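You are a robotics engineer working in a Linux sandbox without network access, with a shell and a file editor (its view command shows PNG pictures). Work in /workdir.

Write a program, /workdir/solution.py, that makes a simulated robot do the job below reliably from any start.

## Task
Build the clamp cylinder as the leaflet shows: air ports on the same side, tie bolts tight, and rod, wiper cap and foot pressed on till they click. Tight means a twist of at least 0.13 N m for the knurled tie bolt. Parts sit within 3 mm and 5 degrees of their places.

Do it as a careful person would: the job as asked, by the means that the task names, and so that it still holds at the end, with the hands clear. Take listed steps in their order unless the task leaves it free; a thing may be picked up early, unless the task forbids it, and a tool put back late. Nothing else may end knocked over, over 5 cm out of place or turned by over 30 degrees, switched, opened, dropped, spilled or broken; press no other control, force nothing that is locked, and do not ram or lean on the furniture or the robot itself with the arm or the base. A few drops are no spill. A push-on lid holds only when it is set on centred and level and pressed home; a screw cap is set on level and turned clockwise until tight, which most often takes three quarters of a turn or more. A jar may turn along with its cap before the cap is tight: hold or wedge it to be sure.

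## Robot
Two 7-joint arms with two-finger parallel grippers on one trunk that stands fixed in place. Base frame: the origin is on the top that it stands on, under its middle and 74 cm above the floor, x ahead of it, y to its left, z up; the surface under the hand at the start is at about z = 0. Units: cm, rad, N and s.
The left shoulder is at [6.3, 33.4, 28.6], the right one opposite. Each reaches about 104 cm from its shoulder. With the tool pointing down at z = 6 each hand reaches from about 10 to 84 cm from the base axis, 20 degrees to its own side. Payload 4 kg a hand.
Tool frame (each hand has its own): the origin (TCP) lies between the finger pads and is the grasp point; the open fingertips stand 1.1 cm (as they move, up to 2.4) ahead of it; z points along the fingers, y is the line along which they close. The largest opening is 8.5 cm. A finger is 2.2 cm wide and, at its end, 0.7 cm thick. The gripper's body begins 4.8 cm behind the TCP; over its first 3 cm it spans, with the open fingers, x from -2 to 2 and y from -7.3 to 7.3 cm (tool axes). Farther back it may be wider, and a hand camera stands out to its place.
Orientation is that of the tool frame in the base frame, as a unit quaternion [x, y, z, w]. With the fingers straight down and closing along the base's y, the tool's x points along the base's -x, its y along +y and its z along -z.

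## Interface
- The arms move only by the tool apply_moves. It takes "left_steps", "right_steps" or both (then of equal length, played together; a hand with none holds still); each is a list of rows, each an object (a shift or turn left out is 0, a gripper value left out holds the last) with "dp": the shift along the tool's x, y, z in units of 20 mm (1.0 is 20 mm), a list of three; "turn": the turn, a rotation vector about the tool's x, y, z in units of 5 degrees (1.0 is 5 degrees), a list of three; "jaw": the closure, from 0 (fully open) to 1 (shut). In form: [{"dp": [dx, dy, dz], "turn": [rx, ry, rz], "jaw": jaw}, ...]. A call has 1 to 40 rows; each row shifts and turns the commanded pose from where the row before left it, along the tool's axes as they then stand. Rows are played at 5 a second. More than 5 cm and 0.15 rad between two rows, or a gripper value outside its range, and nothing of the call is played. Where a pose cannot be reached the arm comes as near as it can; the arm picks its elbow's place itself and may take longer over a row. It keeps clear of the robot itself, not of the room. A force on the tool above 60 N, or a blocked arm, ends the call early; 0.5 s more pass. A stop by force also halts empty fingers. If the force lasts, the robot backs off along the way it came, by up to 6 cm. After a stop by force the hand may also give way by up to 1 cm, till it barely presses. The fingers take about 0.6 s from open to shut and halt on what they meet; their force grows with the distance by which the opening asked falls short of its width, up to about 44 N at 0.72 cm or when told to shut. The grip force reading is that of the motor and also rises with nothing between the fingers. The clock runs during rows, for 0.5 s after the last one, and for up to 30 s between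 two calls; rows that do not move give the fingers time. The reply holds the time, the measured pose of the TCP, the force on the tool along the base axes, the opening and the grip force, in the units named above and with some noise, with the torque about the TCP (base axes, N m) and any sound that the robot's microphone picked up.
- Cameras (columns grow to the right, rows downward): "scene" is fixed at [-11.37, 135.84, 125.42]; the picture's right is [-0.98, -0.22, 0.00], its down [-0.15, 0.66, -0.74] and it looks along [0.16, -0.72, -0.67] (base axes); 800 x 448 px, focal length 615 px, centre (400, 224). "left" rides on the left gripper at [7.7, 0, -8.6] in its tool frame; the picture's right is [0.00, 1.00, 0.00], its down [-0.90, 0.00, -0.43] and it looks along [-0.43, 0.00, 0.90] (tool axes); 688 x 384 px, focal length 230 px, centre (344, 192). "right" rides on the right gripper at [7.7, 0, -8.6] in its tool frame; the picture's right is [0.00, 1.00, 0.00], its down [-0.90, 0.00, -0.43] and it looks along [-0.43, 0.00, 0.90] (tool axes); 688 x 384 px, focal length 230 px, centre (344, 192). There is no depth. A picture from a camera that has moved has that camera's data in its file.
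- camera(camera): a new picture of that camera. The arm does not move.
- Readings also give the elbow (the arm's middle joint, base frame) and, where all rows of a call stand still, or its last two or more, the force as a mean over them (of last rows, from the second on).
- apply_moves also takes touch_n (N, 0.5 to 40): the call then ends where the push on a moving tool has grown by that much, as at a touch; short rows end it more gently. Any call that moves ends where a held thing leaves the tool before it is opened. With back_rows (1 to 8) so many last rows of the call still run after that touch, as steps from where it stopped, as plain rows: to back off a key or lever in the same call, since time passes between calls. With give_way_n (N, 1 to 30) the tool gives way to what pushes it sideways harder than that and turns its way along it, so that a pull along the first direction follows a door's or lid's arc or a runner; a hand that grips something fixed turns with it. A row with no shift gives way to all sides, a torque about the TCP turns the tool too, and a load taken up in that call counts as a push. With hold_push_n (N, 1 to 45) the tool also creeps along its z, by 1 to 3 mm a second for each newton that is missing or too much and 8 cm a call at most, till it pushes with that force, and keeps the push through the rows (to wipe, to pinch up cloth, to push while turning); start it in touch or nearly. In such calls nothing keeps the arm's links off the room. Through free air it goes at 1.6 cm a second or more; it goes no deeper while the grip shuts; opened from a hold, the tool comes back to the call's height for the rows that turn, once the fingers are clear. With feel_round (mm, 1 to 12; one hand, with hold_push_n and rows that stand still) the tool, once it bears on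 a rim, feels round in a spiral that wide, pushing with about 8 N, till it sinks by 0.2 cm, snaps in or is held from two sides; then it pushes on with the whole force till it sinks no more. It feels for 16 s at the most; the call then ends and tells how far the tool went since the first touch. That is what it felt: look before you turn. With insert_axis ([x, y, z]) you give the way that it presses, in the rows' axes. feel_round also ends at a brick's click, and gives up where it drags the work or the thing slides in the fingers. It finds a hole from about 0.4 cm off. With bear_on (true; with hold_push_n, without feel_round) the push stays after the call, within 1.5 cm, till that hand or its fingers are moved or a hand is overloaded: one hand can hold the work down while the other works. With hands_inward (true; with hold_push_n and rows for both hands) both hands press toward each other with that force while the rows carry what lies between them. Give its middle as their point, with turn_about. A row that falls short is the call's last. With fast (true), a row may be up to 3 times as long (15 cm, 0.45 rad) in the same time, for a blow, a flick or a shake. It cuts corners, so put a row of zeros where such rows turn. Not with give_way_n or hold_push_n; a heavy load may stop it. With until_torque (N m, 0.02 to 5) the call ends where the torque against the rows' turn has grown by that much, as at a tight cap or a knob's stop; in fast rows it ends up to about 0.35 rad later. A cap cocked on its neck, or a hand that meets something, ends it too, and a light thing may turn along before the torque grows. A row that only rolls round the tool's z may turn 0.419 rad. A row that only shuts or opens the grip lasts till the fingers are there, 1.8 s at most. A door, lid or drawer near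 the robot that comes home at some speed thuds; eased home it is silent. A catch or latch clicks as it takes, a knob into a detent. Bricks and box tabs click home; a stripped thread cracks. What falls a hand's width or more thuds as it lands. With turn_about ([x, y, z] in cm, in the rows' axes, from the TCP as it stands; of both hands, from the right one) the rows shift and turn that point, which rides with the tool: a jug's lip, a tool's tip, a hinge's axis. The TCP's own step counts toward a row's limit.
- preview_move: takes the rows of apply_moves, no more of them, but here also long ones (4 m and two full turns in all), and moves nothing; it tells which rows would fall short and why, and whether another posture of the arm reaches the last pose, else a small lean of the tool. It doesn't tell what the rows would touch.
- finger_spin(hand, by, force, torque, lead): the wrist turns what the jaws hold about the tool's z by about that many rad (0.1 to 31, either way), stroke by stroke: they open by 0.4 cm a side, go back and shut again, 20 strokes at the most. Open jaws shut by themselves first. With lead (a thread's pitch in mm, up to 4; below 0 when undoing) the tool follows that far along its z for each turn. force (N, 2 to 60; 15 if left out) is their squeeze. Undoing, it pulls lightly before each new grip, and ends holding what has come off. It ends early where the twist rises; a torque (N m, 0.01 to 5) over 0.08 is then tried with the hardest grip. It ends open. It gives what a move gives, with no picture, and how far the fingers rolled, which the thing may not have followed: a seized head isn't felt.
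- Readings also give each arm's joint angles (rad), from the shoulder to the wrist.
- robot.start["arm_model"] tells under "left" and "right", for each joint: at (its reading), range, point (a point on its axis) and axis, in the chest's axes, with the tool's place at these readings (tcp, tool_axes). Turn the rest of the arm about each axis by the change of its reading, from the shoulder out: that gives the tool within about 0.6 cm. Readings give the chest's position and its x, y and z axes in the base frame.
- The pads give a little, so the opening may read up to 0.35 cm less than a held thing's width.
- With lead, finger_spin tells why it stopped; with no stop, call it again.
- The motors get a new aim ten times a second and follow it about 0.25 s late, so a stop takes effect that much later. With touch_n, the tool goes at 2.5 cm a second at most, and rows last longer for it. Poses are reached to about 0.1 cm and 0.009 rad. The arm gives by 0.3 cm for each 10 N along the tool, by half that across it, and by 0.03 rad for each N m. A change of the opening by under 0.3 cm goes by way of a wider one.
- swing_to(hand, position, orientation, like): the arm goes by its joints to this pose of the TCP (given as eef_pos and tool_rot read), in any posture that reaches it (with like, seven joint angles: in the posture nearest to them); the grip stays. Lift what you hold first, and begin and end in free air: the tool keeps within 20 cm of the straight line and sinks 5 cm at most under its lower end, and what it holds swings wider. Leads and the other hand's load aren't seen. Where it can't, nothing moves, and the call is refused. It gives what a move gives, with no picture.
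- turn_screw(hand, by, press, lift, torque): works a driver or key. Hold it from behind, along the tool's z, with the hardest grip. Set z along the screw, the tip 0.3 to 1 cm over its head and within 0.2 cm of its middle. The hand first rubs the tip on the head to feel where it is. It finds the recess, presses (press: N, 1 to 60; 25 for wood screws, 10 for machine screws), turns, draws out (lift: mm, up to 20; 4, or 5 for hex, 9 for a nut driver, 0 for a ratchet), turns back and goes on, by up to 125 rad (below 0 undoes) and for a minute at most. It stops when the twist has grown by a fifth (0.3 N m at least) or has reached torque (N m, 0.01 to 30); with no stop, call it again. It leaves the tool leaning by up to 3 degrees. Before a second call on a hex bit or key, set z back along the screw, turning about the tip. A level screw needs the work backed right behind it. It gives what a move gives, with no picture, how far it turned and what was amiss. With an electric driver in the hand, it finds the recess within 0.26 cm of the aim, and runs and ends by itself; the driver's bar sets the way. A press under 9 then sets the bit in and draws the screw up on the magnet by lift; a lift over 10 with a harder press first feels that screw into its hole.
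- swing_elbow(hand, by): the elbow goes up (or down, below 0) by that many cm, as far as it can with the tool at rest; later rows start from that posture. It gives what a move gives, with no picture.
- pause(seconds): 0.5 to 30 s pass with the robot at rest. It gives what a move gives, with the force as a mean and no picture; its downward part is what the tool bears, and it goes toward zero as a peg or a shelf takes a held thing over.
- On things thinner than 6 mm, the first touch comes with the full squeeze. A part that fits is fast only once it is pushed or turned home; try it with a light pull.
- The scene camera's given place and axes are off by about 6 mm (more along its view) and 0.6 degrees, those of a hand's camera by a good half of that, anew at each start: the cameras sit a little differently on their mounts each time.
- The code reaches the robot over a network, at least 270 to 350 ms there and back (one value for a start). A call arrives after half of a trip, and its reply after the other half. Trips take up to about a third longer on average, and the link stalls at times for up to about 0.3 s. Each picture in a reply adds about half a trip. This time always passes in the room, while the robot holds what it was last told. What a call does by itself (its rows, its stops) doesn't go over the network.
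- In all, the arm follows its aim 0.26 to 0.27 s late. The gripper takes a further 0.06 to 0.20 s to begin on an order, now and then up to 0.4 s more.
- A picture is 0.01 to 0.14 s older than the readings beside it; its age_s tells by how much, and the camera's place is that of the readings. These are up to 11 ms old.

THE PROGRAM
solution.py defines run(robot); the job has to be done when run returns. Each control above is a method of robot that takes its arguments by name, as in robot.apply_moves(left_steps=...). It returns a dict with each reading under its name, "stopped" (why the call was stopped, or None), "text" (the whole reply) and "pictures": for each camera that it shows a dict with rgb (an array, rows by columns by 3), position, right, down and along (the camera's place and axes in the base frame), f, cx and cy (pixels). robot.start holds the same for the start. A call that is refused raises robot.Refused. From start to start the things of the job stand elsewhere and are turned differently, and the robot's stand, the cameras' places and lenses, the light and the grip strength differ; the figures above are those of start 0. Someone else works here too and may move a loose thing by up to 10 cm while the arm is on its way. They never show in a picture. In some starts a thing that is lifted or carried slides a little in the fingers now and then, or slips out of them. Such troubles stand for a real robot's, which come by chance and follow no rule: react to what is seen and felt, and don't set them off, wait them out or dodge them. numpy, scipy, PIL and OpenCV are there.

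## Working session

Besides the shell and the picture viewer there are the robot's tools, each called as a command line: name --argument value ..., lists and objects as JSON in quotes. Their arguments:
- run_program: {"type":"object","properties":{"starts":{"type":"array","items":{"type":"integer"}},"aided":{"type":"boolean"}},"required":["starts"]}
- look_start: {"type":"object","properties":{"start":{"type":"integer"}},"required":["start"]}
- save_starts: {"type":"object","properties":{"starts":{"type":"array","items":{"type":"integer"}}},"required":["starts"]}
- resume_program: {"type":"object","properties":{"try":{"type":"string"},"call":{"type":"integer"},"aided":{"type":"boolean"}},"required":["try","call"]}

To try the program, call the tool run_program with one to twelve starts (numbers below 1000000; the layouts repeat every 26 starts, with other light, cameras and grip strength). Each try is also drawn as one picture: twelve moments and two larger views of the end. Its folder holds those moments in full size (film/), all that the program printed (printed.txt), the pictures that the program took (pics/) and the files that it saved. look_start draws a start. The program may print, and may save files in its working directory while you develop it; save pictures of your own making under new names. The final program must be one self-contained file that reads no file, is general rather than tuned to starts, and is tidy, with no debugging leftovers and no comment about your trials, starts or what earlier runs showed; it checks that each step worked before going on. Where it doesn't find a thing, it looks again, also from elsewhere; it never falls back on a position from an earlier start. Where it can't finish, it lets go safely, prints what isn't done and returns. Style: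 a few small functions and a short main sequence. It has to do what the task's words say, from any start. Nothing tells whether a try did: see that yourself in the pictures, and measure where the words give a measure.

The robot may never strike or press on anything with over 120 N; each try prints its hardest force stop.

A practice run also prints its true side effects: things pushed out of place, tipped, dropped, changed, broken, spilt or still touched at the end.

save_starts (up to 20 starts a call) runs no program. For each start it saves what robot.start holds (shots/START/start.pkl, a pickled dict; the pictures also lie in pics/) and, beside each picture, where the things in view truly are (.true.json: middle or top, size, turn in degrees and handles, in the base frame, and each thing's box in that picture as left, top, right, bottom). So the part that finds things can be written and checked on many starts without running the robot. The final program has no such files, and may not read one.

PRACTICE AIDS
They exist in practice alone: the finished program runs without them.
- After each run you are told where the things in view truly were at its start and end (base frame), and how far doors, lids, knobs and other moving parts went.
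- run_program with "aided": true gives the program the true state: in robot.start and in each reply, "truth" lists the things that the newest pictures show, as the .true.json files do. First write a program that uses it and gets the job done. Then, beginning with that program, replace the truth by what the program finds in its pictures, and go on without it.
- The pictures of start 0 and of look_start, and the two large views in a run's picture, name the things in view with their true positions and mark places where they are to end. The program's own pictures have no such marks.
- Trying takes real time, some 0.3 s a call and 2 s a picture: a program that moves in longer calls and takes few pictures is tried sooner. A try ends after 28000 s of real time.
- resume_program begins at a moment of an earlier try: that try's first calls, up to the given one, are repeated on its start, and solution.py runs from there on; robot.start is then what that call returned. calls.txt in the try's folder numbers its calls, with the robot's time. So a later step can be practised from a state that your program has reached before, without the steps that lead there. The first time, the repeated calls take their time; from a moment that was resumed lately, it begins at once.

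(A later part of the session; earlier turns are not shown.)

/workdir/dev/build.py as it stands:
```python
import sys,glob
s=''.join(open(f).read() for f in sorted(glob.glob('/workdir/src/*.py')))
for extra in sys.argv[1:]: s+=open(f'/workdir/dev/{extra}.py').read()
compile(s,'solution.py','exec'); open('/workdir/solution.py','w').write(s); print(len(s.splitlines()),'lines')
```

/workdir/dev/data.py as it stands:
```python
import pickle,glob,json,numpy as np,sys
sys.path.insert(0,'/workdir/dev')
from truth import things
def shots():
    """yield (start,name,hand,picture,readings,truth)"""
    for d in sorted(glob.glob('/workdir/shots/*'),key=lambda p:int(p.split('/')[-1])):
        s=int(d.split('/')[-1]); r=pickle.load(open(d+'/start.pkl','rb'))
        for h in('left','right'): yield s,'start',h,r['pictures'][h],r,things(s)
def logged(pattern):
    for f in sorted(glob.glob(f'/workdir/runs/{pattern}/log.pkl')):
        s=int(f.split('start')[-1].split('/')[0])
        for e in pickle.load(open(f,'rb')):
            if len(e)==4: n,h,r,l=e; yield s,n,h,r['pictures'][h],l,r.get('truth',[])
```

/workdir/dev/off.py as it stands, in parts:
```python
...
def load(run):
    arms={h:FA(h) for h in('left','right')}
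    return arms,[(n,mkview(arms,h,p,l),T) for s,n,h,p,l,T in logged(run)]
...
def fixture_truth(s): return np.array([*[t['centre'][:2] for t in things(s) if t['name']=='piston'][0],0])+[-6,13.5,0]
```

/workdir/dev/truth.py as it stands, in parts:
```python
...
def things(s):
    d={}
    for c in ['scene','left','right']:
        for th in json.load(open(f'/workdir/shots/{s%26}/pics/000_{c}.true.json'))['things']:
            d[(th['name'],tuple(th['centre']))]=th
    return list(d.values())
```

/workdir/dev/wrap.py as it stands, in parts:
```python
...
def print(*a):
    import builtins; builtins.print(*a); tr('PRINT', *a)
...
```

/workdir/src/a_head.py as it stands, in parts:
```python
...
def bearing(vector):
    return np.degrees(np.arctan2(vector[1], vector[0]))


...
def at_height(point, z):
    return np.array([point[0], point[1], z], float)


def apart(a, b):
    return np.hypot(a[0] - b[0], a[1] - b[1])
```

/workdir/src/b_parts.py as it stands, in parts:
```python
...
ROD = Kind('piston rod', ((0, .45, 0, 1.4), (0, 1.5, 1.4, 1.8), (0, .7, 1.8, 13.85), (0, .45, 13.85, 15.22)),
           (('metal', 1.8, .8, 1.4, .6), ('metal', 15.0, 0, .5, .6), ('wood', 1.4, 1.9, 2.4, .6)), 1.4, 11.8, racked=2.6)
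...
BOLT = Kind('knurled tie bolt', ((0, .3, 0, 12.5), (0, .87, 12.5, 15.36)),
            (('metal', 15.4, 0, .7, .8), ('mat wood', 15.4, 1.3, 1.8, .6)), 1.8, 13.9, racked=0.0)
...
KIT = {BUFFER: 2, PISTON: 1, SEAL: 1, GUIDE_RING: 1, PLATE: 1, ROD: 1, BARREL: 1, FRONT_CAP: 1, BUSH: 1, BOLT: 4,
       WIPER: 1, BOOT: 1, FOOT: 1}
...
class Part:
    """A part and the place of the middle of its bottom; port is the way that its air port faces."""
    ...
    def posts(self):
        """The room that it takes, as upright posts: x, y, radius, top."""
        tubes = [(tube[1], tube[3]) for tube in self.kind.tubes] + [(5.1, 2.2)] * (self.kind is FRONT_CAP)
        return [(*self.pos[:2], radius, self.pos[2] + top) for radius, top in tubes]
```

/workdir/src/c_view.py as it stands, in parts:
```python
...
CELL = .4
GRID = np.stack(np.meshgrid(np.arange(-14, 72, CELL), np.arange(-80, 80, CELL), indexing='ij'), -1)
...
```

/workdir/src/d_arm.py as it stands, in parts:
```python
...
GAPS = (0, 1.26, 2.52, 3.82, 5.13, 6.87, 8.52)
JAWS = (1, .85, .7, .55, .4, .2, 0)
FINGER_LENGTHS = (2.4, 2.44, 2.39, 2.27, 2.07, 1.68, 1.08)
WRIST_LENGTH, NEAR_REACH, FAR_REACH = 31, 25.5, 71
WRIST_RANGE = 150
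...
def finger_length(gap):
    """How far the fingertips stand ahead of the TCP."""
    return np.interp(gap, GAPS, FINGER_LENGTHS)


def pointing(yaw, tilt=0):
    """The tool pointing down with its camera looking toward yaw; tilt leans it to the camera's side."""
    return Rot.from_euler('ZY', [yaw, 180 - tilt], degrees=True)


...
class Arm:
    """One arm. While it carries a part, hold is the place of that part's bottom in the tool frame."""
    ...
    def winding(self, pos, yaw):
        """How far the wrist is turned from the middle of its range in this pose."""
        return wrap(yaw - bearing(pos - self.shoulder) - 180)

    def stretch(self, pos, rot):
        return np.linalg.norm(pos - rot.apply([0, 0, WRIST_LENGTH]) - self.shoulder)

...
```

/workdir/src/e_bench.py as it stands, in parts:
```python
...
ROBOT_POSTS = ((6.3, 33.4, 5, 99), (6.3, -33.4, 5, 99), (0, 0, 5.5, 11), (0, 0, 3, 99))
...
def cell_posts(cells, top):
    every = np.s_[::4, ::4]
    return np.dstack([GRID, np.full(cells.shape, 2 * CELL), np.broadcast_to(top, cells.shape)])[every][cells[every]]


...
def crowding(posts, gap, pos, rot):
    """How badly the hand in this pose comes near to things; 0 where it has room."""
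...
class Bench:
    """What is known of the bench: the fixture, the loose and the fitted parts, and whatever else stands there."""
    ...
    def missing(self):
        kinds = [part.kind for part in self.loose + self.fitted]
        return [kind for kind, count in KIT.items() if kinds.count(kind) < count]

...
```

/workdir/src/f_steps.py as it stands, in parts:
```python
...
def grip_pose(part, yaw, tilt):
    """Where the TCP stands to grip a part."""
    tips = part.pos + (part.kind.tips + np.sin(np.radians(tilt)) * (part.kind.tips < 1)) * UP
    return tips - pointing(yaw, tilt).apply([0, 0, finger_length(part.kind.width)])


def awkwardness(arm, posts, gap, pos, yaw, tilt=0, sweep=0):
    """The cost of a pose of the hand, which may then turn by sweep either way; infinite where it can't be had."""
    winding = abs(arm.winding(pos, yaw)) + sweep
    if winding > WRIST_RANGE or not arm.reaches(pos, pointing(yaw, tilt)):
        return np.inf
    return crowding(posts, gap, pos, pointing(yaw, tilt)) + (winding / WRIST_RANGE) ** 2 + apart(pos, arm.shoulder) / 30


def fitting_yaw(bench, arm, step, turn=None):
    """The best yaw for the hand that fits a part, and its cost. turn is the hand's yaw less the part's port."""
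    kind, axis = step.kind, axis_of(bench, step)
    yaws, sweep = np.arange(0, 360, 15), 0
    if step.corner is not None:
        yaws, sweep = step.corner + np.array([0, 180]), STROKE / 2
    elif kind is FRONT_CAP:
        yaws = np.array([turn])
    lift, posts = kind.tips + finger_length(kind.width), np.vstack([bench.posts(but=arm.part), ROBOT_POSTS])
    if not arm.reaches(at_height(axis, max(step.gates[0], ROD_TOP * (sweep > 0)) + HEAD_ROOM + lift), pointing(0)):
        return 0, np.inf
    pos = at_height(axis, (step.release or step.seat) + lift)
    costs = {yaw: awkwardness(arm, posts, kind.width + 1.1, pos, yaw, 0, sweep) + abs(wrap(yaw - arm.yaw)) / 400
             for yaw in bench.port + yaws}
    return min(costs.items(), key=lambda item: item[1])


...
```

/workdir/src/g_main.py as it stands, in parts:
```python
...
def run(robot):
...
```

```bash
cd /workdir; cat > dev/mock.py <<'E'
"""kinematic mock to check planning on all layouts"""
exec(open('/workdir/dev/off.py').read())
import time
class Mock:
    class Refused(Exception): pass
    def __init__(s,n):
        s.start=pickle.load(open(f'/workdir/shots/{n}/start.pkl','rb')); s.r=dict(s.start); s.t=0; s.bad=[]
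    def preview_move(s,**k): return {'text':'ok'}
    def apply_moves(s,**k):
        h='left' if 'left_steps' in k else 'right'; arm=[a for a in s.bench.arms if a.side==h][0]
        p=np.array(s.r[h+'_eef_pos']); R=Rot.from_quat(s.r[h+'_tool_rot']); st=None
        for row in k[h+'_steps']:
            dp=np.array(row.get('dp',[0,0,0]))*2; tu=np.radians(np.array(row.get('turn',[0,0,0]))*5)
            assert np.linalg.norm(dp)<=5 and (np.linalg.norm(tu)<=.15 or np.abs(tu[:2]).max()==0 and abs(tu[2])<=.419),(dp,tu)
            p=p+R.apply(dp); R=R*Rot.from_rotvec(tu); s.t+=.2
            if not 24.3<arm.stretch(p,R)<72: s.bad.append((h,p.round(),round(arm.stretch(p,R))))
            if 'jaw' in row:
                g=np.interp(row['jaw'],JAWS[::-1],GAPS[::-1])
                near=[q for q in s.bench.loose if apart(q.pos,p)<1.5 and p[2]<q.pos[2]+q.kind.height+2.5]
                s.r[h+'_finger_gap']=max([g]+[q.kind.width for q in near])
        s.t+=.85
        s.r[h+'_eef_pos']=p; s.r[h+'_tool_rot']=R.as_quat(); s.r['heard']='snap'; s.r['time']=s.t
        yaw=bearing(R.apply([0,1,0]))-90; q=list(s.r[h+'_joint angles']); q[4]=0; q[6]=-arm.outward*np.radians(arm.winding(p,yaw)); s.r[h+'_joint angles']=q
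        return dict(s.r,stopped='torque' if 'until_torque' in k else None)
def fake_survey(b,n):
    T=things(n); F=fixture_truth(n); b.centre=F; b.port=180.
    K={k.name:k for k in KIT}
    for t in T:
        if t['name'] in K and K[t['name']] not in(BOLT,ROD):
            k=K[t['name']]; b.loose.append(Part(k,at_height(t['centre'],k.rest),t['yaw']-90))
    P=F+[6,-13.5,0]
    b.loose+=[Part(ROD,P+[0,-6.8,2.6])]+[Part(BOLT,P+[0,-12-4.8*i,0]) for i in range(4)]
    for k in b.missing(): b.loose.append(Part(k,F+[-5,-30-7*len(b.missing()),0]))
    X,Y=GRID[...,0],GRID[...,1]
    cl=((X>47)&(abs(Y-F[1]-5)<21))|(Y<F[1]-68)|(X<-10); rows=np.arange(len(GRID))[:,None]
    depth=(rows-np.maximum.accumulate(rows*~cl))*CELL
    b.clutter=cell_posts(cl,np.minimum(2+2.5*depth,27)); b.rack=cell_posts((abs(X-P[0])<3)&(Y<P[1]+4)&(Y>P[1]-30),4.)
if __name__=='__main__':
  _pick,_ins=pick_up,insert
  for n in map(int,sys.argv[1:]):
    m=Mock(n); out=[]
    def sv(b): m.bench=b; fake_survey(b,n)
    Bench.survey=sv; Arm.look=lambda s:None; locate=lambda *a:True
    def pick_up(b,part,step):
        a=_pick(b,part,step); g=grip_pose(part,a.yaw,a.tilt); c=crowding(np.vstack([b.posts(but=part),ROBOT_POSTS]),part.kind.width+1.6,g,a.rot)
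        out.append(part.kind.name.split()[-1][:4]+':'+a.side[0].upper()+('/%d'%a.tilt if a.tilt>3 else '')+('(%.1f)'%c if c>1 else '')); return a
    t=time.time(); run(m); print(n,round(m.t),'cpu',round(time.time()-t),' '.join(out),m.bad[:3])
E
python3 dev/mock.py 0 4 16 21
```

```text
no upright grip on the blue piston seal
no upright grip on the blue piston seal
no upright grip on the blue piston seal
not done: no upright grip on the blue piston seal
0 196 cpu 5 buff:L pist:L(2.2) seal:L/9 seal:L/9 seal:L/9 seal:L/9 seal:L/9 seal:L/9 seal:L/9 seal:L/9 seal:L/9 []
no upright grip on the blue piston seal
no upright grip on the blue piston seal
no upright grip on the blue piston seal
not done: no upright grip on the blue piston seal
4 203 cpu 4 buff:R pist:L(2.1) seal:L/10 seal:L/9 seal:L/9 seal:L/9 seal:L/9 seal:L/9 seal:L/9 seal:L/9 seal:L/9 []
no upright grip on the blue piston seal
no upright grip on the blue piston seal
no upright grip on the blue piston seal
not done: no upright grip on the blue piston seal
16 205 cpu 4 buff:R pist:R(1.9) seal:R/9 seal:R/9 seal:R/9 seal:R/9 seal:R/9 seal:R/9 seal:R/9 seal:R/9 seal:R/9 []
no upright grip on the blue piston seal
no upright grip on the blue piston seal
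no upright grip on the blue piston seal
not done: no upright grip on the blue piston seal
21 196 cpu 4 buff:L pist:L(2.3) seal:L/18 seal:L/10 seal:L/10 seal:L/10 seal:L/10 seal:L/10 seal:L/10 seal:L/10 seal:L/10 []
```

```bash
cd /workdir; python3 - <<'E'
p='/workdir/src/f_steps.py'; s=open(p).read()
s=s.replace('''    lift, posts = kind.tips + finger_length(kind.width), np.vstack([bench.posts(but=arm.part), ROBOT_POSTS])
''','''    lift, posts = kind.tips + finger_length(kind.width), np.vstack([bench.posts(but=arm.part), ROBOT_POSTS])
    posts = posts[np.linalg.norm(posts[:, :2] - bench.centre[:2], axis=1) > 4.5 - 4 * (step.corner is None)]
''')
open(p,'w').write(s)
E
python3 dev/mock.py $(seq 0 12) > tmp/m1.txt & python3 dev/mock.py $(seq 13 25) > tmp/m2.txt; wait; cat tmp/m1.txt tmp/m2.txt | sed 's/bolt:/b/g'
```

```text
no upright grip on the red wiper cap
no upright grip on the red wiper cap
no upright grip on the red wiper cap
not done: no upright grip on the red wiper cap
0 914 cpu 8 buff:L pist:L(2.2) seal:L ring:R plat:L/18 plat:L rod:L buff:L/10 buff:L barr:L cap:L(1.3) bush:L(2.3) bR bR bR bR cap:R/9 cap:R/9 cap:R/9 cap:R/9 cap:R/9 cap:R/9 cap:R/9 cap:R/9 cap:R/9 []
no upright grip on the red wiper cap
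no upright grip on the red wiper cap
no upright grip on the red wiper cap
not done: no upright grip on the red wiper cap
1 918 cpu 7 buff:R pist:R(1.9) seal:L ring:L plat:R(6.8) rod:R buff:L barr:L cap:L/18 cap:L bush:L bR bR bR bR cap:L/10 cap:L/9 cap:L/9 cap:L/9 cap:L/9 cap:L/9 cap:L/9 cap:L/9 cap:L/9 []
no upright grip on the red wiper cap
no upright grip on the red wiper cap
no upright grip on the red wiper cap
not done: no upright grip on the red wiper cap
2 873 cpu 7 buff:L pist:L(2.2) seal:L ring:L plat:R(3.7) rod:R buff:L barr:R cap:R bush:R bR bR bR bR cap:R/9 cap:R/10 cap:R/10 cap:R/10 cap:R/10 cap:R/10 cap:R/10 cap:R/10 cap:R/10 []
no upright grip on the red wiper cap
no upright grip on the red wiper cap
no upright grip on the red wiper cap
not done: no upright grip on the red wiper cap
3 899 cpu 7 buff:R pist:R(1.9) seal:R ring:L/31 ring:L plat:L rod:L buff:L barr:L cap:L bush:L(1.2) bR bR bR bR cap:L/9 cap:L/9 cap:L/9 cap:L/9 cap:L/9 cap:L/9 cap:L/9 cap:L/9 cap:L/9 []
no upright grip on the red wiper cap
no upright grip on the red wiper cap
no upright grip on the red wiper cap
not done: no upright grip on the red wiper cap
4 913 cpu 10 buff:R pist:L(2.1) seal:L ring:L/25 ring:L plat:L/31 plat:L rod:L buff:R barr:L cap:L bush:L bL bL bL bL cap:R/10 cap:R/9 cap:R/9 cap:R/9 cap:R/9 cap:R/9 cap:R/9 cap:R/9 cap:R/9 []
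no upright grip on the red wiper cap
no upright grip on the red wiper cap
no upright grip on the red wiper cap
not done: no upright grip on the red wiper cap
5 928 cpu 11 buff:L pist:L(2.2) seal:R ring:L plat:R rod:R buff:R barr:L cap:L/37(10.7) cap:L bush:L bR bR bR bR cap:L/9 cap:L/9 cap:L/9 cap:L/9 cap:L/9 cap:L/9 cap:L/9 cap:L/9 cap:L/9 []
no upright grip on the red wiper cap
no upright grip on the red wiper cap
no upright grip on the red wiper cap
not done: no upright grip on the red wiper cap
6 919 cpu 11 buff:L pist:R(1.9) seal:L ring:L plat:L rod:R buff:L barr:R(1.4) cap:L bush:L bR bR bR bR cap:L/10(4.3) cap:L/9 cap:L/9 cap:L/9 cap:L/9 cap:L/9 cap:L/9 cap:L/9 cap:L/9 []
no upright grip on the red wiper cap
no upright grip on the red wiper cap
no upright grip on the red wiper cap
not done: no upright grip on the red wiper cap
7 912 cpu 9 buff:L pist:R(1.9) seal:L/9 seal:L ring:L plat:L rod:R buff:R barr:L cap:R bush:R bR bR bR bR cap:R/18 cap:R/10 cap:R/10 cap:R/10 cap:R/10 cap:R/10 cap:R/10 cap:R/10 cap:R/10 []
no upright grip on the red wiper cap
no upright grip on the red wiper cap
no upright grip on the red wiper cap
not done: no upright grip on the red wiper cap
8 924 cpu 12 buff:L pist:L(2.2) seal:L ring:R plat:L rod:L buff:R barr:L/9 barr:L cap:L bush:L(1.6) bR bR bR bR cap:L/9(4.9) cap:L/9 cap:L/9 cap:L/9 cap:L/9 cap:L/9 cap:L/9 cap:L/9 cap:L/9 []
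no upright grip on the red wiper cap
no upright grip on the red wiper cap
no upright grip on the red wiper cap
not done: no upright grip on the red wiper cap
9 927 cpu 11 buff:R pist:R(2.1) seal:L ring:L plat:L/9 plat:L rod:R buff:L/31 buff:L barr:L cap:R bush:L bR bR bR bR cap:R/9 cap:R/9 cap:R/9 cap:R/9 cap:R/9 cap:R/9 cap:R/9 cap:R/9 cap:R/9 []
no upright grip on the red wiper cap
no upright grip on the red wiper cap
no upright grip on the red wiper cap
not done: no upright grip on the red wiper cap
10 931 cpu 12 buff:L pist:L(2.2) seal:L/31(3.3) seal:L ring:R plat:L/9 plat:L rod:L buff:R barr:L cap:L bush:L bR bR bR bR cap:R/9 cap:R/10 cap:R/10 cap:R/10 cap:R/10 cap:R/10 cap:R/10 cap:R/10 cap:R/10 []
no upright grip on the red wiper cap
no upright grip on the red wiper cap
no upright grip on the red wiper cap
not done: no upright grip on the red wiper cap
11 910 cpu 9 buff:R pist:R(1.9) seal:L ring:R plat:R rod:R buff:R barr:L cap:L/31 cap:L bush:L bR bR bR bR cap:L/9 cap:L/9 cap:L/9 cap:L/9 cap:L/9 cap:L/9 cap:L/9 cap:L/9 cap:L/9 []
no upright grip on the red wiper cap
no upright grip on the red wiper cap
no upright grip on the red wiper cap
not done: no upright grip on the red wiper cap
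12 914 cpu 10 buff:L pist:L(2.3) seal:R ring:R/9 ring:R plat:L rod:L buff:L(4.9) barr:L cap:L bush:R bR bR bR bL cap:R/9 cap:R/10 cap:R/10 cap:R/10 cap:R/10 cap:R/10 cap:R/10 cap:R/10 cap:R/10 []
no upright grip on the red wiper cap
no upright grip on the red wiper cap
no upright grip on the red wiper cap
not done: no upright grip on the red wiper cap
13 921 cpu 8 buff:R pist:R(2.1) seal:L ring:L/9 ring:L plat:L rod:R buff:R barr:R cap:L/31 cap:L bush:L bR bR bR bR cap:L/9 cap:L/9 cap:L/9 cap:L/9 cap:L/9 cap:L/9 cap:L/9 cap:L/9 cap:L/9 []
no upright grip on the red wiper cap
no upright grip on the red wiper cap
no upright grip on the red wiper cap
not done: no upright grip on the red wiper cap
14 912 cpu 8 buff:L pist:L(2.2) seal:L ring:L/25 ring:L plat:R rod:R buff:L barr:R(2.0) cap:L bush:R bR bR bR bR cap:R/9(9.1) cap:R/10 cap:R/10 cap:R/10 cap:R/10 cap:R/10 cap:R/10 cap:R/10 cap:R/10 []
no upright grip on the red wiper cap
no upright grip on the red wiper cap
no upright grip on the red wiper cap
not done: no upright grip on the red wiper cap
15 925 cpu 7 buff:L pist:R(2.0) seal:L/9 seal:L ring:R plat:L rod:R buff:R barr:R cap:L bush:L bR bR bR bR cap:R/9 cap:R/10 cap:R/10 cap:R/10 cap:R/10 cap:R/10 cap:R/10 cap:R/10 cap:R/10 []
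no upright grip on the red wiper cap
no upright grip on the red wiper cap
no upright grip on the red wiper cap
not done: no upright grip on the red wiper cap
16 911 cpu 6 buff:R pist:R(1.9) seal:L ring:L plat:R rod:R buff:L barr:L cap:L bush:L bR bR bR bR cap:L/9(1.5) cap:L/9 cap:L/9 cap:L/9 cap:L/9 cap:L/9 cap:L/9 cap:L/9 cap:L/9 []
no upright grip on the red wiper cap
no upright grip on the red wiper cap
no upright grip on the red wiper cap
not done: no upright grip on the red wiper cap
17 947 cpu 14 buff:L pist:L(2.2) seal:R ring:L plat:L/18 plat:L rod:L buff:L/9 buff:L barr:L cap:L/9 cap:L bush:L(5.5) bR bL bL bL cap:R/9 cap:R/9 cap:R/9 cap:R/9 cap:R/9 cap:R/9 cap:R/9 cap:R/9 cap:R/9 []
no upright grip on the red wiper cap
no upright grip on the red wiper cap
no upright grip on the red wiper cap
not done: no upright grip on the red wiper cap
18 911 cpu 12 buff:R pist:L(2.1) seal:L ring:L/9 ring:L plat:L/18 plat:L rod:L buff:L barr:L cap:L bush:L bR bL bL bL cap:R/9 cap:R/9 cap:R/9 cap:R/9 cap:R/9 cap:R/9 cap:R/9 cap:R/9 cap:R/9 []
no upright grip on the red wiper cap
no upright grip on the red wiper cap
no upright grip on the red wiper cap
not done: no upright grip on the red wiper cap
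19 957 cpu 12 buff:L pist:R(2.0) seal:L ring:R(9.2) plat:R rod:R buff:R/9 buff:R barr:L/9 barr:L cap:R bush:L bR bR bR bR cap:R/9 cap:R/9 cap:R/9 cap:R/9 cap:R/9 cap:R/9 cap:R/9 cap:R/9 cap:R/9 []
no upright grip on the red wiper cap
no upright grip on the red wiper cap
no upright grip on the red wiper cap
not done: no upright grip on the red wiper cap
20 938 cpu 11 buff:R pist:R(1.9) seal:L ring:R plat:L rod:R buff:L/37(272.6) buff:L barr:L cap:L/9 cap:L bush:L bR bR bR bR cap:R/18 cap:R/9 cap:R/9 cap:R/9 cap:R/9 cap:R/9 cap:R/9 cap:R/9 cap:R/9 []
no upright grip on the red wiper cap
no upright grip on the red wiper cap
no upright grip on the red wiper cap
not done: no upright grip on the red wiper cap
21 919 cpu 10 buff:L pist:L(2.3) seal:R ring:R/31 ring:R plat:R rod:L buff:R(5.5) barr:L cap:L bush:L bR bR bR bL cap:R/9 cap:R/9 cap:R/9 cap:R/9 cap:R/9 cap:R/9 cap:R/9 cap:R/9 cap:R/9 [('right', array([33., 26., 13.]), 72), ('right', array([34., 28., 13.]), 73), ('right', array([35., 29., 13.]), 74)]
no upright grip on the red wiper cap
no upright grip on the red wiper cap
no upright grip on the red wiper cap
not done: no upright grip on the red wiper cap
22 914 cpu 8 buff:L pist:R(1.9) seal:R ring:L plat:L/9 plat:L rod:R buff:R(3.7) barr:R cap:L bush:R bR bR bR bR cap:R/9 cap:R/9 cap:R/9 cap:R/9 cap:R/9 cap:R/9 cap:R/9 cap:R/9 cap:R/9 []
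no upright grip on the red wiper cap
no upright grip on the red wiper cap
no upright grip on the red wiper cap
not done: no upright grip on the red wiper cap
23 900 cpu 9 buff:L pist:L(2.2) seal:L ring:L/9 ring:L plat:L/9 plat:L rod:L buff:R barr:R cap:L bush:L bR bR bR bR cap:R/9 cap:R/9 cap:R/9 cap:R/9 cap:R/9 cap:R/9 cap:R/9 cap:R/9 cap:R/9 []
no upright grip on the red wiper cap
no upright grip on the red wiper cap
no upright grip on the red wiper cap
not done: no upright grip on the red wiper cap
24 962 cpu 10 buff:L pist:R(1.9) seal:L/9 seal:L ring:L/37(7.3) ring:L plat:R rod:R buff:R barr:L cap:R bush:L bR bR bR bR cap:L/9 cap:L/9 cap:L/9 cap:L/9 cap:L/9 cap:L/9 cap:L/9 cap:L/9 cap:L/9 []
no upright grip on the red wiper cap
no upright grip on the red wiper cap
no upright grip on the red wiper cap
not done: no upright grip on the red wiper cap
25 917 cpu 8 buff:R pist:R(1.9) seal:L ring:R plat:L rod:R buff:L barr:L cap:L bush:L/9 bush:L bR bR bR bR cap:R/9 cap:R/9 cap:R/9 cap:R/9 cap:R/9 cap:R/9 cap:R/9 cap:R/9 cap:R/9 []
```

```bash
cd /workdir; python3 - <<'E'
p='/workdir/src/f_steps.py'; s=open(p).read()
s=s.replace("> 4.5 - 4 * (step.corner is None)]","> 4.5]")
s=s.replace("yaws, sweep = np.arange(0, 360, 15), 0","yaws, sweep = np.arange(0, 360, 90 if any(part.kind is BOLT for part in bench.fitted) else 15), 0")
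s=s.replace("""    return crowding(posts, gap, pos, pointing(yaw, tilt)) + (winding / WRIST_RANGE) ** 2 + apart(pos, arm.shoulder) / 30""",
"""    strain = (winding / WRIST_RANGE) ** 2 + apart(pos, arm.shoulder) / 30 + max(apart(pos, arm.shoulder) - 60, 0) * 2
    return crowding(posts, gap, pos, pointing(yaw, tilt)) + strain""")
open(p,'w').write(s)
p='/workdir/src/d_arm.py'; s=open(p).read()
s=s.replace("31, 25.5, 71","31, 25.2, 71")
open(p,'w').write(s)
E
python3 dev/mock.py 4 21 | sed 's/bolt:/b/g' | tail -4; python3 dev/build.py wrap
```

```text
done
4 867 cpu 5 buff:R pist:L(2.1) seal:L ring:L/25 ring:L plat:L/25 plat:L rod:L buff:L/18 buff:L barr:L cap:L bush:L bL bL bL bL cap:L boot:L foot:R []
done
21 890 cpu 6 buff:L pist:L(2.3) seal:L/18 seal:L ring:L/25(5.8) ring:L plat:R rod:L buff:R(5.5) barr:L cap:L bush:L bR bR bR bR cap:R boot:L foot:L [('right', array([-4., 36., 13.]), 72), ('right', array([-4., 36., 14.]), 73)]
1082 lines
```

run_program --starts '[16,4,21,9]' --aided true

```text
start 16: the program ran to its end; ended at 653 s after 359 calls; force stops 0; side effects: none; picture: runs/014_start16/film.png
truly, at the start (base frame, cm): yellow buffer middle [43.3, -7.6, 0.5], turned -174.0 degrees; yellow buffer middle [53.8, 21.9, 0.5], turned 79.0 degrees; piston middle [37.0, -23.5, 4.8], turned -90.0 degrees; blue piston seal middle [15.7, -11.0, 0.4], turned 29.0 degrees; black guide ring middle [35.7, 14.7, 0.4], turned -96.0 degrees; piston plate middle [11.5, 22.4, 0.4], turned -95.0 degrees; cylinder barrel middle [14.0, 11.0, 5.0], turned -32.0 degrees; front end cap middle [36.6, 29.6, 2.0], turned 73.0 degrees; bronze bush middle [24.6, 5.0, 1.6], turned 80.0 degrees; dust boot middle [21.5, -23.0, 1.0], turned 175.0 degrees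; piston rod middle [37.0, -30.3, 10.2], turned -90.0 degrees; red wiper cap middle [29.1, -21.7, 1.0], turned 141.0 degrees; clamp foot middle [35.5, -58.8, 1.4], turned 121.0 degrees; knurled tie bolt middle [37.0, -35.5, 7.7], turned -90.0 degrees; knurled tie bolt middle [37.0, -40.3, 7.7], turned -90.0 degrees; knurled tie bolt middle [37.0, -45.1, 7.7], turned -90.0 degrees
truly, at the end (base frame, cm): cylinder barrel middle [31.0, -10.0, 7.6], turned -33.0 degrees; front end cap middle [30.4, -10.0, 14.2], turned -90.0 degrees; bronze bush middle [24.6, 5.0, 1.6], turned 80.0 degrees; dust boot middle [21.5, -23.0, 1.0], turned 175.0 degrees; piston rod middle [31.0, -10.0, 13.1], turned -96.0 degrees; red wiper cap middle [29.1, -21.7, 1.0], turned 141.0 degrees; clamp foot middle [35.5, -58.8, 1.4], turned 121.0 degrees; knurled tie bolt middle [37.0, -35.5, 7.7], turned -90.0 degrees; knurled tie bolt middle [37.0, -40.3, 7.7], turned -90.0 degrees; knurled tie bolt middle [37.0, -45.1, 7.7], turned -90.0 degrees; knurled tie bolt middle [37.0, -49.9, 7.7], turned -90.0 degrees
the bronze bush was not found
the bronze bush was not found
the bronze bush was not found
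not done: the bronze bush was not found

start 4: the program ran to its end; ended at 83 s after 65 calls; force stops 0; side effects: none; picture: runs/014_start4/film.png
truly, at the start (base frame, cm): yellow buffer middle [21.4, 34.3, 0.5], turned -32.0 degrees; yellow buffer middle [18.3, 23.1, 0.5], turned -82.0 degrees; piston middle [37.0, 6.5, 4.8], turned -90.0 degrees; blue piston seal middle [34.2, 52.7, 0.4], turned -52.0 degrees; black guide ring middle [16.4, 42.2, 0.4], turned 40.0 degrees; piston plate middle [2.4, 43.9, 0.4], turned 36.0 degrees; cylinder barrel middle [39.9, 24.9, 5.0], turned -50.0 degrees; front end cap middle [37.5, 41.1, 2.0], turned -92.0 degrees; bronze bush middle [41.8, 33.1, 1.6], turned 116.0 degrees; dust boot middle [23.2, 6.7, 1.0], turned 56.0 degrees; piston rod middle [37.0, -0.3, 10.2], turned -90.0 degrees; red wiper cap middle [23.2, -13.7, 1.0], turned 119.0 degrees; clamp foot middle [30.7, -26.2, 1.4], turned 47.0 degrees; knurled tie bolt middle [37.0, -5.5, 7.7], turned -90.0 degrees; knurled tie bolt middle [37.0, -10.3, 7.7], turned -90.0 degrees; knurled tie bolt middle [37.0, -15.1, 7.7], turned -90.0 degrees
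truly, at the end (base frame, cm): yellow buffer middle [21.4, 34.3, 0.5], turned -32.0 degrees; yellow buffer middle [18.3, 23.1, 0.5], turned -82.0 degrees; piston middle [37.0, 6.5, 4.8], turned -90.0 degrees; blue piston seal middle [34.2, 52.7, 0.4], turned -52.0 degrees; black guide ring middle [16.4, 42.2, 0.4], turned 40.0 degrees; piston plate middle [2.4, 43.9, 0.4], turned 36.0 degrees; cylinder barrel middle [39.9, 24.9, 5.0], turned -50.0 degrees; front end cap middle [37.5, 41.1, 2.0], turned -92.0 degrees; bronze bush middle [41.8, 33.1, 1.6], turned 116.0 degrees; dust boot middle [23.2, 6.7, 1.0], turned 56.0 degrees; piston rod middle [37.0, -0.3, 10.2], turned -90.0 degrees; red wiper cap middle [23.2, -13.7, 1.0], turned 119.0 degrees; clamp foot middle [30.7, -26.2, 1.4], turned 47.0 degrees; knurled tie bolt middle [37.0, -5.5, 7.7], turned -90.0 degrees; knurled tie bolt middle [37.0, -10.3, 7.7], turned -90.0 degrees; knurled tie bolt middle [37.0, -15.1, 7.7], turned -90.0 degrees
stopped in row 8 (right hand): the arm was blocked (upper arm on something outside); the commanded pose is now the measured one
stopped in row 4 (right hand): the arm was blocked (upper arm on something outside); the commanded pose is now the measured one
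stopped in row 8 (right hand): the arm was blocked (upper arm on something outside); the commanded pose is now the measured one
not done: stopped in row 8 (right hand): the arm was blocked (upper arm on something outside); the commanded pose is now the measured one
)
         ~~~^^^^^^^^^^^^^^^^^^^^^^^^
  File "solution.py", line 600, in travel
    arm.play(arm.rows(poses))
    ~~~~~~~~^^^^^^^^^^^^^^^^^
  File "solution.py", line 1006, in <lambda>
    new = lambda *a, **k: f(old, *a, **k)
                          ~^^^^^^^^^^^^^^
  File "solution.py", line 1021, in _
    try: return old(s, rows, **k)
                ~~~^^^^^^^^^^^^^^
  File "solution.py", line 476, in play
    raise Setback(reply['stopped'])
<run_path>.Setback: stopped in row 2 (right hand): the arm was blocked (upper arm on something outside); the commanded pose is now the measured one

start 21: the program ran to its end; ended at 450 s after 260 calls; force stops 0; side effects: none; picture: runs/014_start21/film.png
truly, at the start (base frame, cm): yellow buffer middle [36.2, 12.5, 0.5], turned -151.0 degrees; yellow buffer middle [-4.1, 36.4, 0.5], turned -110.0 degrees; piston middle [32.0, 1.5, 4.8], turned -90.0 degrees; blue piston seal middle [22.5, 32.1, 0.4], turned -5.0 degrees; black guide ring middle [44.9, 37.0, 0.4], turned 160.0 degrees; piston plate middle [7.6, 19.3, 0.4], turned 89.0 degrees; cylinder barrel middle [14.4, 53.9, 5.0], turned 64.0 degrees; front end cap middle [34.8, 49.2, 2.0], turned -66.0 degrees; bronze bush middle [35.4, 22.0, 1.6], turned -166.0 degrees; dust boot middle [18.5, -3.3, 1.0], turned 131.0 degrees; piston rod middle [32.0, -5.3, 10.2], turned -90.0 degrees; red wiper cap middle [41.0, -22.9, 1.0], turned 85.0 degrees; clamp foot middle [22.3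, -18.3, 1.4], turned -143.0 degrees; knurled tie bolt middle [32.0, -10.5, 7.7], turned -90.0 degrees; knurled tie bolt middle [32.0, -15.3, 7.7], turned -90.0 degrees; knurled tie bolt middle [32.0, -20.1, 7.7], turned -90.0 degrees
truly, at the end (base frame, cm): yellow buffer middle [-4.1, 36.4, 0.5], turned -110.0 degrees; piston middle [26.0, 15.0, 4.4], turned -86.0 degrees; blue piston seal middle [26.0, 15.0, 4.8], turned -27.0 degrees; black guide ring middle [26.0, 14.9, 5.6], turned 75.0 degrees; piston plate middle [26.0, 14.9, 6.4], turned 132.0 degrees; cylinder barrel middle [14.4, 53.9, 5.0], turned 64.0 degrees; front end cap middle [34.8, 49.2, 2.0], turned -66.0 degrees; bronze bush middle [35.4, 22.0, 1.6], turned -166.0 degrees; dust boot middle [18.5, -3.3, 1.0], turned 131.0 degrees; piston rod middle [26.0, 15.0, 13.1], turned -90.0 degrees; red wiper cap middle [41.0, -22.9, 1.0], turned 85.0 degrees; clamp foot middle [22.3, -18.3, 1.4], turned -143.0 degrees; knurled tie bolt middle [32.0, -10.5, 7.7], turned -90.0 degrees; knurled tie bolt middle [32.0, -15.3, 7.7], turned -90.0 degrees; knurled tie bolt middle [32.0, -20.1, 7.7], turned -90.0 degrees; knurled tie bolt middle [32.0, -24.9, 7.7], turned -90.0 degrees
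the yellow buffer was not found
stopped in row 7 (right hand): the arm was blocked (upper arm on something outside); the commanded pose is now the measured one
stopped in row 7 (right hand): the arm was blocked (upper arm on something outside); the commanded pose is now the measured one
not done: stopped in row 7 (right hand): the arm was blocked (upper arm on something outside); the commanded pose is now the measured one
  try: old(s, arm, pos, yaw, tilt)
         ~~~^^^^^^^^^^^^^^^^^^^^^^^^
  File "solution.py", line 600, in travel
    arm.play(arm.rows(poses))
    ~~~~~~~~^^^^^^^^^^^^^^^^^
  File "solution.py", line 1006, in <lambda>
    new = lambda *a, **k: f(old, *a, **k)
                          ~^^^^^^^^^^^^^^
  File "solution.py", line 1021, in _
    try: return old(s, rows, **k)
                ~~~^^^^^^^^^^^^^^
  File "solution.py", line 476, in play
    raise Setback(reply['stopped'])
<run_path>.Setback: stopped in row 4 (right hand): the arm was blocked; the commanded pose is now the measured one

start 9: the program ran to its end; ended at 364 s after 205 calls; force stops 1, the hardest at 60 N; side effects: none; picture: runs/014_start9/film.png
truly, at the start (base frame, cm): yellow buffer middle [15.2, 40.0, 0.5], turned -53.0 degrees; yellow buffer middle [24.1, -15.4, 0.5], turned 17.0 degrees; piston middle [37.0, -8.5, 4.8], turned -90.0 degrees; blue piston seal middle [46.2, 42.8, 0.4], turned 7.0 degrees; black guide ring middle [39.1, 26.1, 0.4], turned 33.0 degrees; piston plate middle [26.1, 40.8, 0.4], turned -123.0 degrees; cylinder barrel middle [16.6, 7.0, 5.0], turned 82.0 degrees; front end cap middle [13.3, 18.7, 2.0], turned -141.0 degrees; bronze bush middle [22.1, 13.5, 1.6], turned 156.0 degrees; dust boot middle [26.1,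 -5.6, 1.0], turned 132.0 degrees; piston rod middle [37.0, -15.3, 10.2], turned -90.0 degrees; red wiper cap middle [28.5, -26.0, 1.0], turned -34.0 degrees; clamp foot middle [51.4, -30.0, 1.4], turned -106.0 degrees; knurled tie bolt middle [37.0, -20.5, 7.7], turned -90.0 degrees; knurled tie bolt middle [37.0, -25.3, 7.7], turned -90.0 degrees; knurled tie bolt middle [37.0, -30.1, 7.7], turned -90.0 degrees
truly, at the end (base frame, cm): yellow buffer middle [13.7, 38.7, 0.5], turned -58.0 degrees; yellow buffer middle [31.0, 5.0, 3.1], turned 67.0 degrees; piston middle [31.0, 5.0, 4.4], turned -93.0 degrees; blue piston seal middle [31.0, 5.0, 4.8], turned -57.0 degrees; black guide ring middle [31.1, 5.0, 5.6], turned 24.0 degrees; piston plate middle [31.0, 5.0, 6.4], turned -108.0 degrees; cylinder barrel middle [16.6, 7.0, 5.0], turned 82.0 degrees; front end cap middle [13.3, 18.7, 2.0], turned -141.0 degrees; bronze bush middle [22.1, 13.5, 1.6], turned 156.0 degrees; dust boot middle [26.1, -5.6, 1.0], turned 132.0 degrees; piston rod middle [31.0, 5.0, 13.1], turned -40.0 degrees; red wiper cap middle [28.5, -26.0, 1.0], turned -34.0 degrees; clamp foot middle [51.4, -30.0, 1.4], turned -106.0 degrees; knurled tie bolt middle [37.0, -20.5, 7.7], turned -90.0 degrees; knurled tie bolt middle [37.0, -25.3, 7.7], turned -90.0 degrees; knurled tie bolt middle [37.0, -30.1, 7.7], turned -90.0 degrees
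the fingers missed the yellow buffer
stopped in row 1 (left hand): the force on the tool passed its limit at 60 N (the readings are from after the stop); the commanded pose is now the measured one
the yellow buffer slipped out of the fingers
not done: the yellow buffer slipped out of the fingers
```

```bash
cd /workdir; cut -c1-190 runs/014_start16/trace.txt | grep -v "^.\{8\}PRINT" | head -90
```

```text
   42.3 stock 10 missing ['bronze bush'] centre [ 30.8 -10.    0. ] None
   88.5 stock 10 missing ['bronze bush'] centre [ 30.99 -10.     0.  ] 180.03
  115.5 stock 13 missing ['bronze bush'] centre [ 30.99 -10.     0.  ] 180.03
  115.5 == yellow buffer 
  130.9   locate yellow buffer right -20 0 True [43.23 -7.62  0.  ] moved 0.0  TRUE d=[0.07 0.02] z=[0.0, 1.0] yaw=-174.0 tilt=0
  139.3   held right gap 3.6 26.7 hold [0.04 0.   2.81]
  143.2   over gate -105 bottom z 4.47 TRUE d=[ 0.03 -0.02] z=[4.5, 5.5] yaw=101.0 tilt=1
  145.7    lower 3.4 -> 3.32 aim [0. 0.] at [0.21 0.17] F [-0.4, 0.6, -0.8] 
  148.9    play right 9 {'touch_n': 3.5} [30.99 -9.97  5.42] -104.7 gap 3.6 27.1 F [-0.2, -0.2, -0.3] Mz -0.01  stopped in row 9 (right hand): the force on the tool changed by as muc
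  148.9    lower 2.4 -> 2.61 aim [0. 0.] at [0.   0.05] F [-0.2, -0.2, -0.3] STOP
  150.7    play right 4 {'touch_n': 5} [ 30.92 -10.06   5.41] -105.2 gap 3.6 26.8 F [-0.6, -0.3, 0.7] Mz 0.03  stopped in row 4 (right hand): the force on the tool changed by as muc
  150.7    lower 2.3 -> 2.6 aim [0. 0.] at [-0.06 -0.01] F [-0.6, -0.3, 0.7] STOP
  153.3   after TRUE d=[-0.09 -0.  ] z=[2.6, 3.6] yaw=101.0 tilt=0 
  153.3 == piston 
  156.9   locate piston right -150 0 True [ 37.01 -23.47   2.4 ] moved 0.3  TRUE d=[-0.01 -0.03] z=[2.4, 7.2] yaw=-90.0 tilt=0
  166.2   held right gap 2.42 26.6 hold [ 0.01 -0.    5.33]
  168.6   over gate -150 bottom z 5.08 TRUE d=[-0.04 -0.01] z=[5.0, 9.9] yaw=-90.0 tilt=0
  171.1    lower 4.0 -> 3.9 aim [0. 0.] at [ 0.02 -0.06] F [0.5, -0.2, -0.4] 
  173.7    lower 2.9 -> 3.05 aim [0. 0.] at [ 0.02 -0.01] F [-1.2, 0.0, -1.2] 
  176.2    play right 7 {'touch_n': 5} [30.96 -9.99  7.32] -150.0 gap 2.42 27.5 F [0.9, 0.6, -0.1] Mz -0.04  stopped in row 7 (right hand): the force on the tool changed by as muc
  176.2    lower 1.7 -> 1.99 aim [0. 0.] at [-0.    0.01] F [0.9, 0.6, -0.1] STOP
  179.0   after TRUE d=[-0.09 -0.  ] z=[2.0, 6.8] yaw=-90.0 tilt=0 
  179.0 == blue piston seal 
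  190.2   locate blue piston seal left -260 0 True [ 15.7 -10.9   0. ] moved 0.3  TRUE d=[-0.  -0.1] z=[0.0, 0.8] yaw=29.0 tilt=0
  199.8   held left gap 4.97 27.6 hold [0.06 0.   2.23]
  202.2   over gate -255 bottom z 8.32 TRUE d=[0. 0.] z=[8.3, 9.1] yaw=34.0 tilt=0
  204.7    lower 7.2 -> 7.05 aim [0. 0.] at [0.07 0.02] F [-0.4, 0.8, -0.3] 
  207.3    lower 6.1 -> 5.91 aim [0. 0.] at [-0.12  0.05] F [0.5, -0.5, 0.7] 
  210.1    lower 4.1 -> 4.4 aim [0. 0.] at [0.07 0.05] F [-2.4, 1.2, 4.0] 
  213.1   after TRUE d=[ 0.11 -0.  ] z=[4.4, 5.2] yaw=34.0 tilt=0 
  213.1 == black guide ring 
  217.2   locate black guide ring left -250 0 True [35.69 14.69  0.  ] moved 0.1  TRUE d=[0.01 0.01] z=[0.0, 0.8] yaw=-96.0 tilt=0
  225.8   held left gap 4.76 27.2 hold [0.01 0.   2.19]
  228.9   over gate -255 bottom z 8.21 TRUE d=[ 0.04 -0.  ] z=[8.2, 9.0] yaw=-101.0 tilt=1
  231.4    lower 7.2 -> 7.11 aim [0. 0.] at [ 0.01 -0.06] F [-1.0, -0.1, 0.6] 
  234.0    play left 9 {'touch_n': 3.5} [ 30.94 -10.07   8.87] -255.0 gap 4.76 26.6 F [0.9, 0.2, 0.3] Mz 0.0  stopped in row 9 (left hand): the force on the tool changed by as much
  234.0    lower 6.1 -> 6.68 aim [0. 0.] at [-0.05 -0.1 ] F [0.9, 0.2, 0.3] STOP
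  237.6    play left 9 {'touch_n': 3.5} [31.07 -9.92  8.88] -254.5 gap 4.76 26.7 F [-0.6, 1.2, -1.1] Mz -0.01  stopped in row 9 (left hand): the force on the tool changed by as much
  237.6    lower 6.1 -> 6.69 aim [0.02 0.06] at [0.08 0.07] F [-0.6, 1.2, -1.1] STOP
  241.4    lower 6.1 -> 6.04 aim [-0.1   0.04] at [-0.04  0.03] F [-0.5, 0.2, -0.9] 
  243.8    play left 6 {'touch_n': 5} [30.89 -9.98  7.45] -255.0 gap 4.76 26.5 F [0.6, 0.3, 1.1] Mz 0.0  stopped in row 6 (left hand): the force on the tool changed by as much
  243.8    lower 4.9 -> 5.26 aim [-0.1   0.04] at [-0.09 -0.  ] F [0.6, 0.3, 1.1] STOP
  246.6   after TRUE d=[-0.09 -0.  ] z=[5.2, 6.0] yaw=-101.0 tilt=0 
  246.6 == piston plate 
  252.6    cannot right [11.6  22.4   2.23] right hand would fall short: row 38, 39 (row 38: the arm would meet the robot's body; short by 0.9 cm and 0.0 rad; no clear posture reaches the la
  252.6    cannot right [11.6  22.4   2.23] right hand would fall short: row 35 (row 35: the arm would meet the other arm; short by 2.3 cm and 0.07 rad; no clear posture reaches the last pos
  263.0   locate piston plate right -190 0 True [11.54 22.42  0.  ] moved 0.1  TRUE d=[-0.04 -0.02] z=[0.0, 0.8] yaw=-95.0 tilt=0
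  274.1   held right gap 4.87 26.3 hold [-0.09  0.    2.3 ]
  277.8   over gate -165 bottom z 7.92 TRUE d=[0.02 0.02] z=[7.9, 8.8] yaw=-70.0 tilt=1
  280.1    lower 7.2 -> 7.2 aim [0. 0.] at [-0.21 -0.27] F [0.9, 0.5, -0.3] 
  283.0    lower 6.1 -> 6.19 aim [0. 0.] at [-0.03 -0.06] F [1.1, -0.4, -0.3] 
  284.9    play right 4 {'touch_n': 5} [31.09 -9.97  8.3 ] -165.1 gap 4.87 27.0 F [-0.3, 0.1, -0.2] Mz 0.03  stopped in row 4 (right hand): the force on the tool changed by as muc
  284.9    lower 5.7 -> 6.0 aim [0. 0.] at [ 0.02 -0.01] F [-0.3, 0.1, -0.2] STOP
  287.5   after TRUE d=[ 0.01 -0.  ] z=[6.0, 6.8] yaw=-70.0 tilt=0 
  287.5 == piston rod 
  291.7   locate piston rod right -130 0 True [ 36.98 -30.33   2.6 ] moved 0.2  TRUE d=[0.02 0.03] z=[2.6, 17.9] yaw=-90.0 tilt=0
  301.8   held right gap 1.42 26.8 hold [-0.05 -0.   14.24]
  304.4   over gate -135 bottom z 8.47 TRUE d=[ 0.02 -0.03] z=[8.5, 23.8] yaw=-95.0 tilt=1
  306.9    lower 7.2 -> 7.15 aim [0. 0.] at [ 0.01 -0.04] F [-1.0, -0.3, -2.2] 
  309.7    lower 6.1 -> 6.14 aim [0. 0.] at [ 0.05 -0.01] F [0.2, -0.5, -1.6] 
  312.0    play right 6 {'touch_n': 5} [30.98 -9.87 19.79] -135.1 gap 1.42 26.7 F [-1.0, 0.6, -0.3] Mz -0.04  stopped in row 6 (right hand): the force on the tool changed by as muc
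  312.0    lower 5.2 -> 5.55 aim [0. 0.] at [-0.04  0.06] F [-1.0, 0.6, -0.3] STOP
  319.7    play right 15 {'touch_n': 18} [31.04 -9.84 23.1 ] -135.0 gap 0.0 21.0 F [1.2, 0.0, 1.8] Mz -0.02 snap stopped in row 14 (right hand): the force on the tool changed by as mu
  322.1   after TRUE d=[-0.09 -0.  ] z=[5.5, 20.7] yaw=-96.0 tilt=0 
  322.1 == yellow buffer 
  330.8   locate yellow buffer left -110 0 True [53.81 21.83  0.  ] moved 0.3  TRUE d=[-0.01  0.07] z=[0.0, 1.0] yaw=79.0 tilt=0
  343.9   held left gap 3.55 26.9 hold [0.01 0.   2.69]
  348.4   over gate -210 bottom z 22.33 TRUE d=[ 0.03 -0.02] z=[22.3, 23.3] yaw=-21.0 tilt=0
  351.0    lower 21.1 -> 20.93 aim [0. 0.] at [ 0.09 -0.07] F [-0.4, 0.3, 0.5] 
  353.7    lower 20.0 -> 20.05 aim [0. 0.] at [-0.12  0.1 ] F [-1.2, 0.0, -0.5] 
  355.2    lower 19.7 -> 19.79 aim [0. 0.] at [0.01 0.06] F [-0.2, 0.5, -0.4] 
  357.7    play left 10 {'touch_n': 3.5} [ 31.   -10.08  21.94] -209.9 gap 3.55 27.4 F [-0.3, 0.7, 0.1] Mz -0.02  stopped in row 8 (left hand): the force on the tool changed by as much
  357.7    lower 18.6 -> 19.25 aim [0. 0.] at [ 0.02 -0.1 ] F [-0.3, 0.7, 0.1] STOP
  361.7    lower 18.6 -> 18.53 aim [-0.02  0.06] at [0.05 0.08] F [0.0, -0.1, -0.1] 
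  366.0    lower 14.3 -> 14.34 aim [-0.02  0.06] at [-0.11  0.07] F [-0.5, -0.5, -0.7] 
  368.8   after TRUE d=[-0.09 -0.  ] z=[7.3, 8.3] yaw=-11.0 tilt=0 
  368.8 == cylinder barrel 
  373.0   locate cylinder barrel left -210 0 True [13.98 11.01  0.  ] moved 0.2  TRUE d=[ 0.02 -0.01] z=[0.0, 10.0] yaw=-32.0 tilt=0
  382.2   held left gap 5.65 27.3 hold [ 0.02 -0.   10.46]
  385.6   over gate -210 bottom z 22.62 TRUE d=[ 0.02 -0.05] z=[22.6, 32.6] yaw=-32.0 tilt=0
  388.3    lower 21.1 -> 20.69 aim [0. 0.] at [ 0.29 -0.23] F [-0.2, -0.2, -1.0] 
  390.6    lower 20.0 -> 19.98 aim [0. 0.] at [ 0.04 -0.07] F [-0.9, 0.0, -1.3] 
  397.1    lower 7.2 -> 7.26 aim [0. 0.] at [0.13 0.1 ] F [0.8, 0.2, -0.8] 
  399.8    play left 10 {'touch_n': 3.5} [ 30.94 -10.18  17.22] -209.7 gap 5.65 26.6 F [0.0, 0.6, -0.9] Mz -0.03  stopped in row 9 (left hand): the force on the tool changed by as much
  399.8    lower 6.1 -> 6.76 aim [0. 0.] at [-0.06 -0.21] F [0.0, 0.6, -0.9] STOP
  403.6    lower 6.1 -> 6.08 aim [0.   0.06] at [0.02 0.08] F [0.3, 0.0, -0.8] 
  405.1    lower 5.9 -> 5.89 aim [0.   0.06] at [-0.02  0.16] F [-0.2, -0.3, -1.3] 
  407.9   after TRUE d=[ 0.01 -0.  ] z=[2.6, 12.6] yaw=-33.0 tilt=0 
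  407.9 == front end cap 
  413.5   locate front end cap left -110 0 True [36.05 29.79  0.  ] moved 0.2 342.7 TRUE d=[ 0.55 -0.19] z=[0.0, 3.9] yaw=73.0 tilt=0
```

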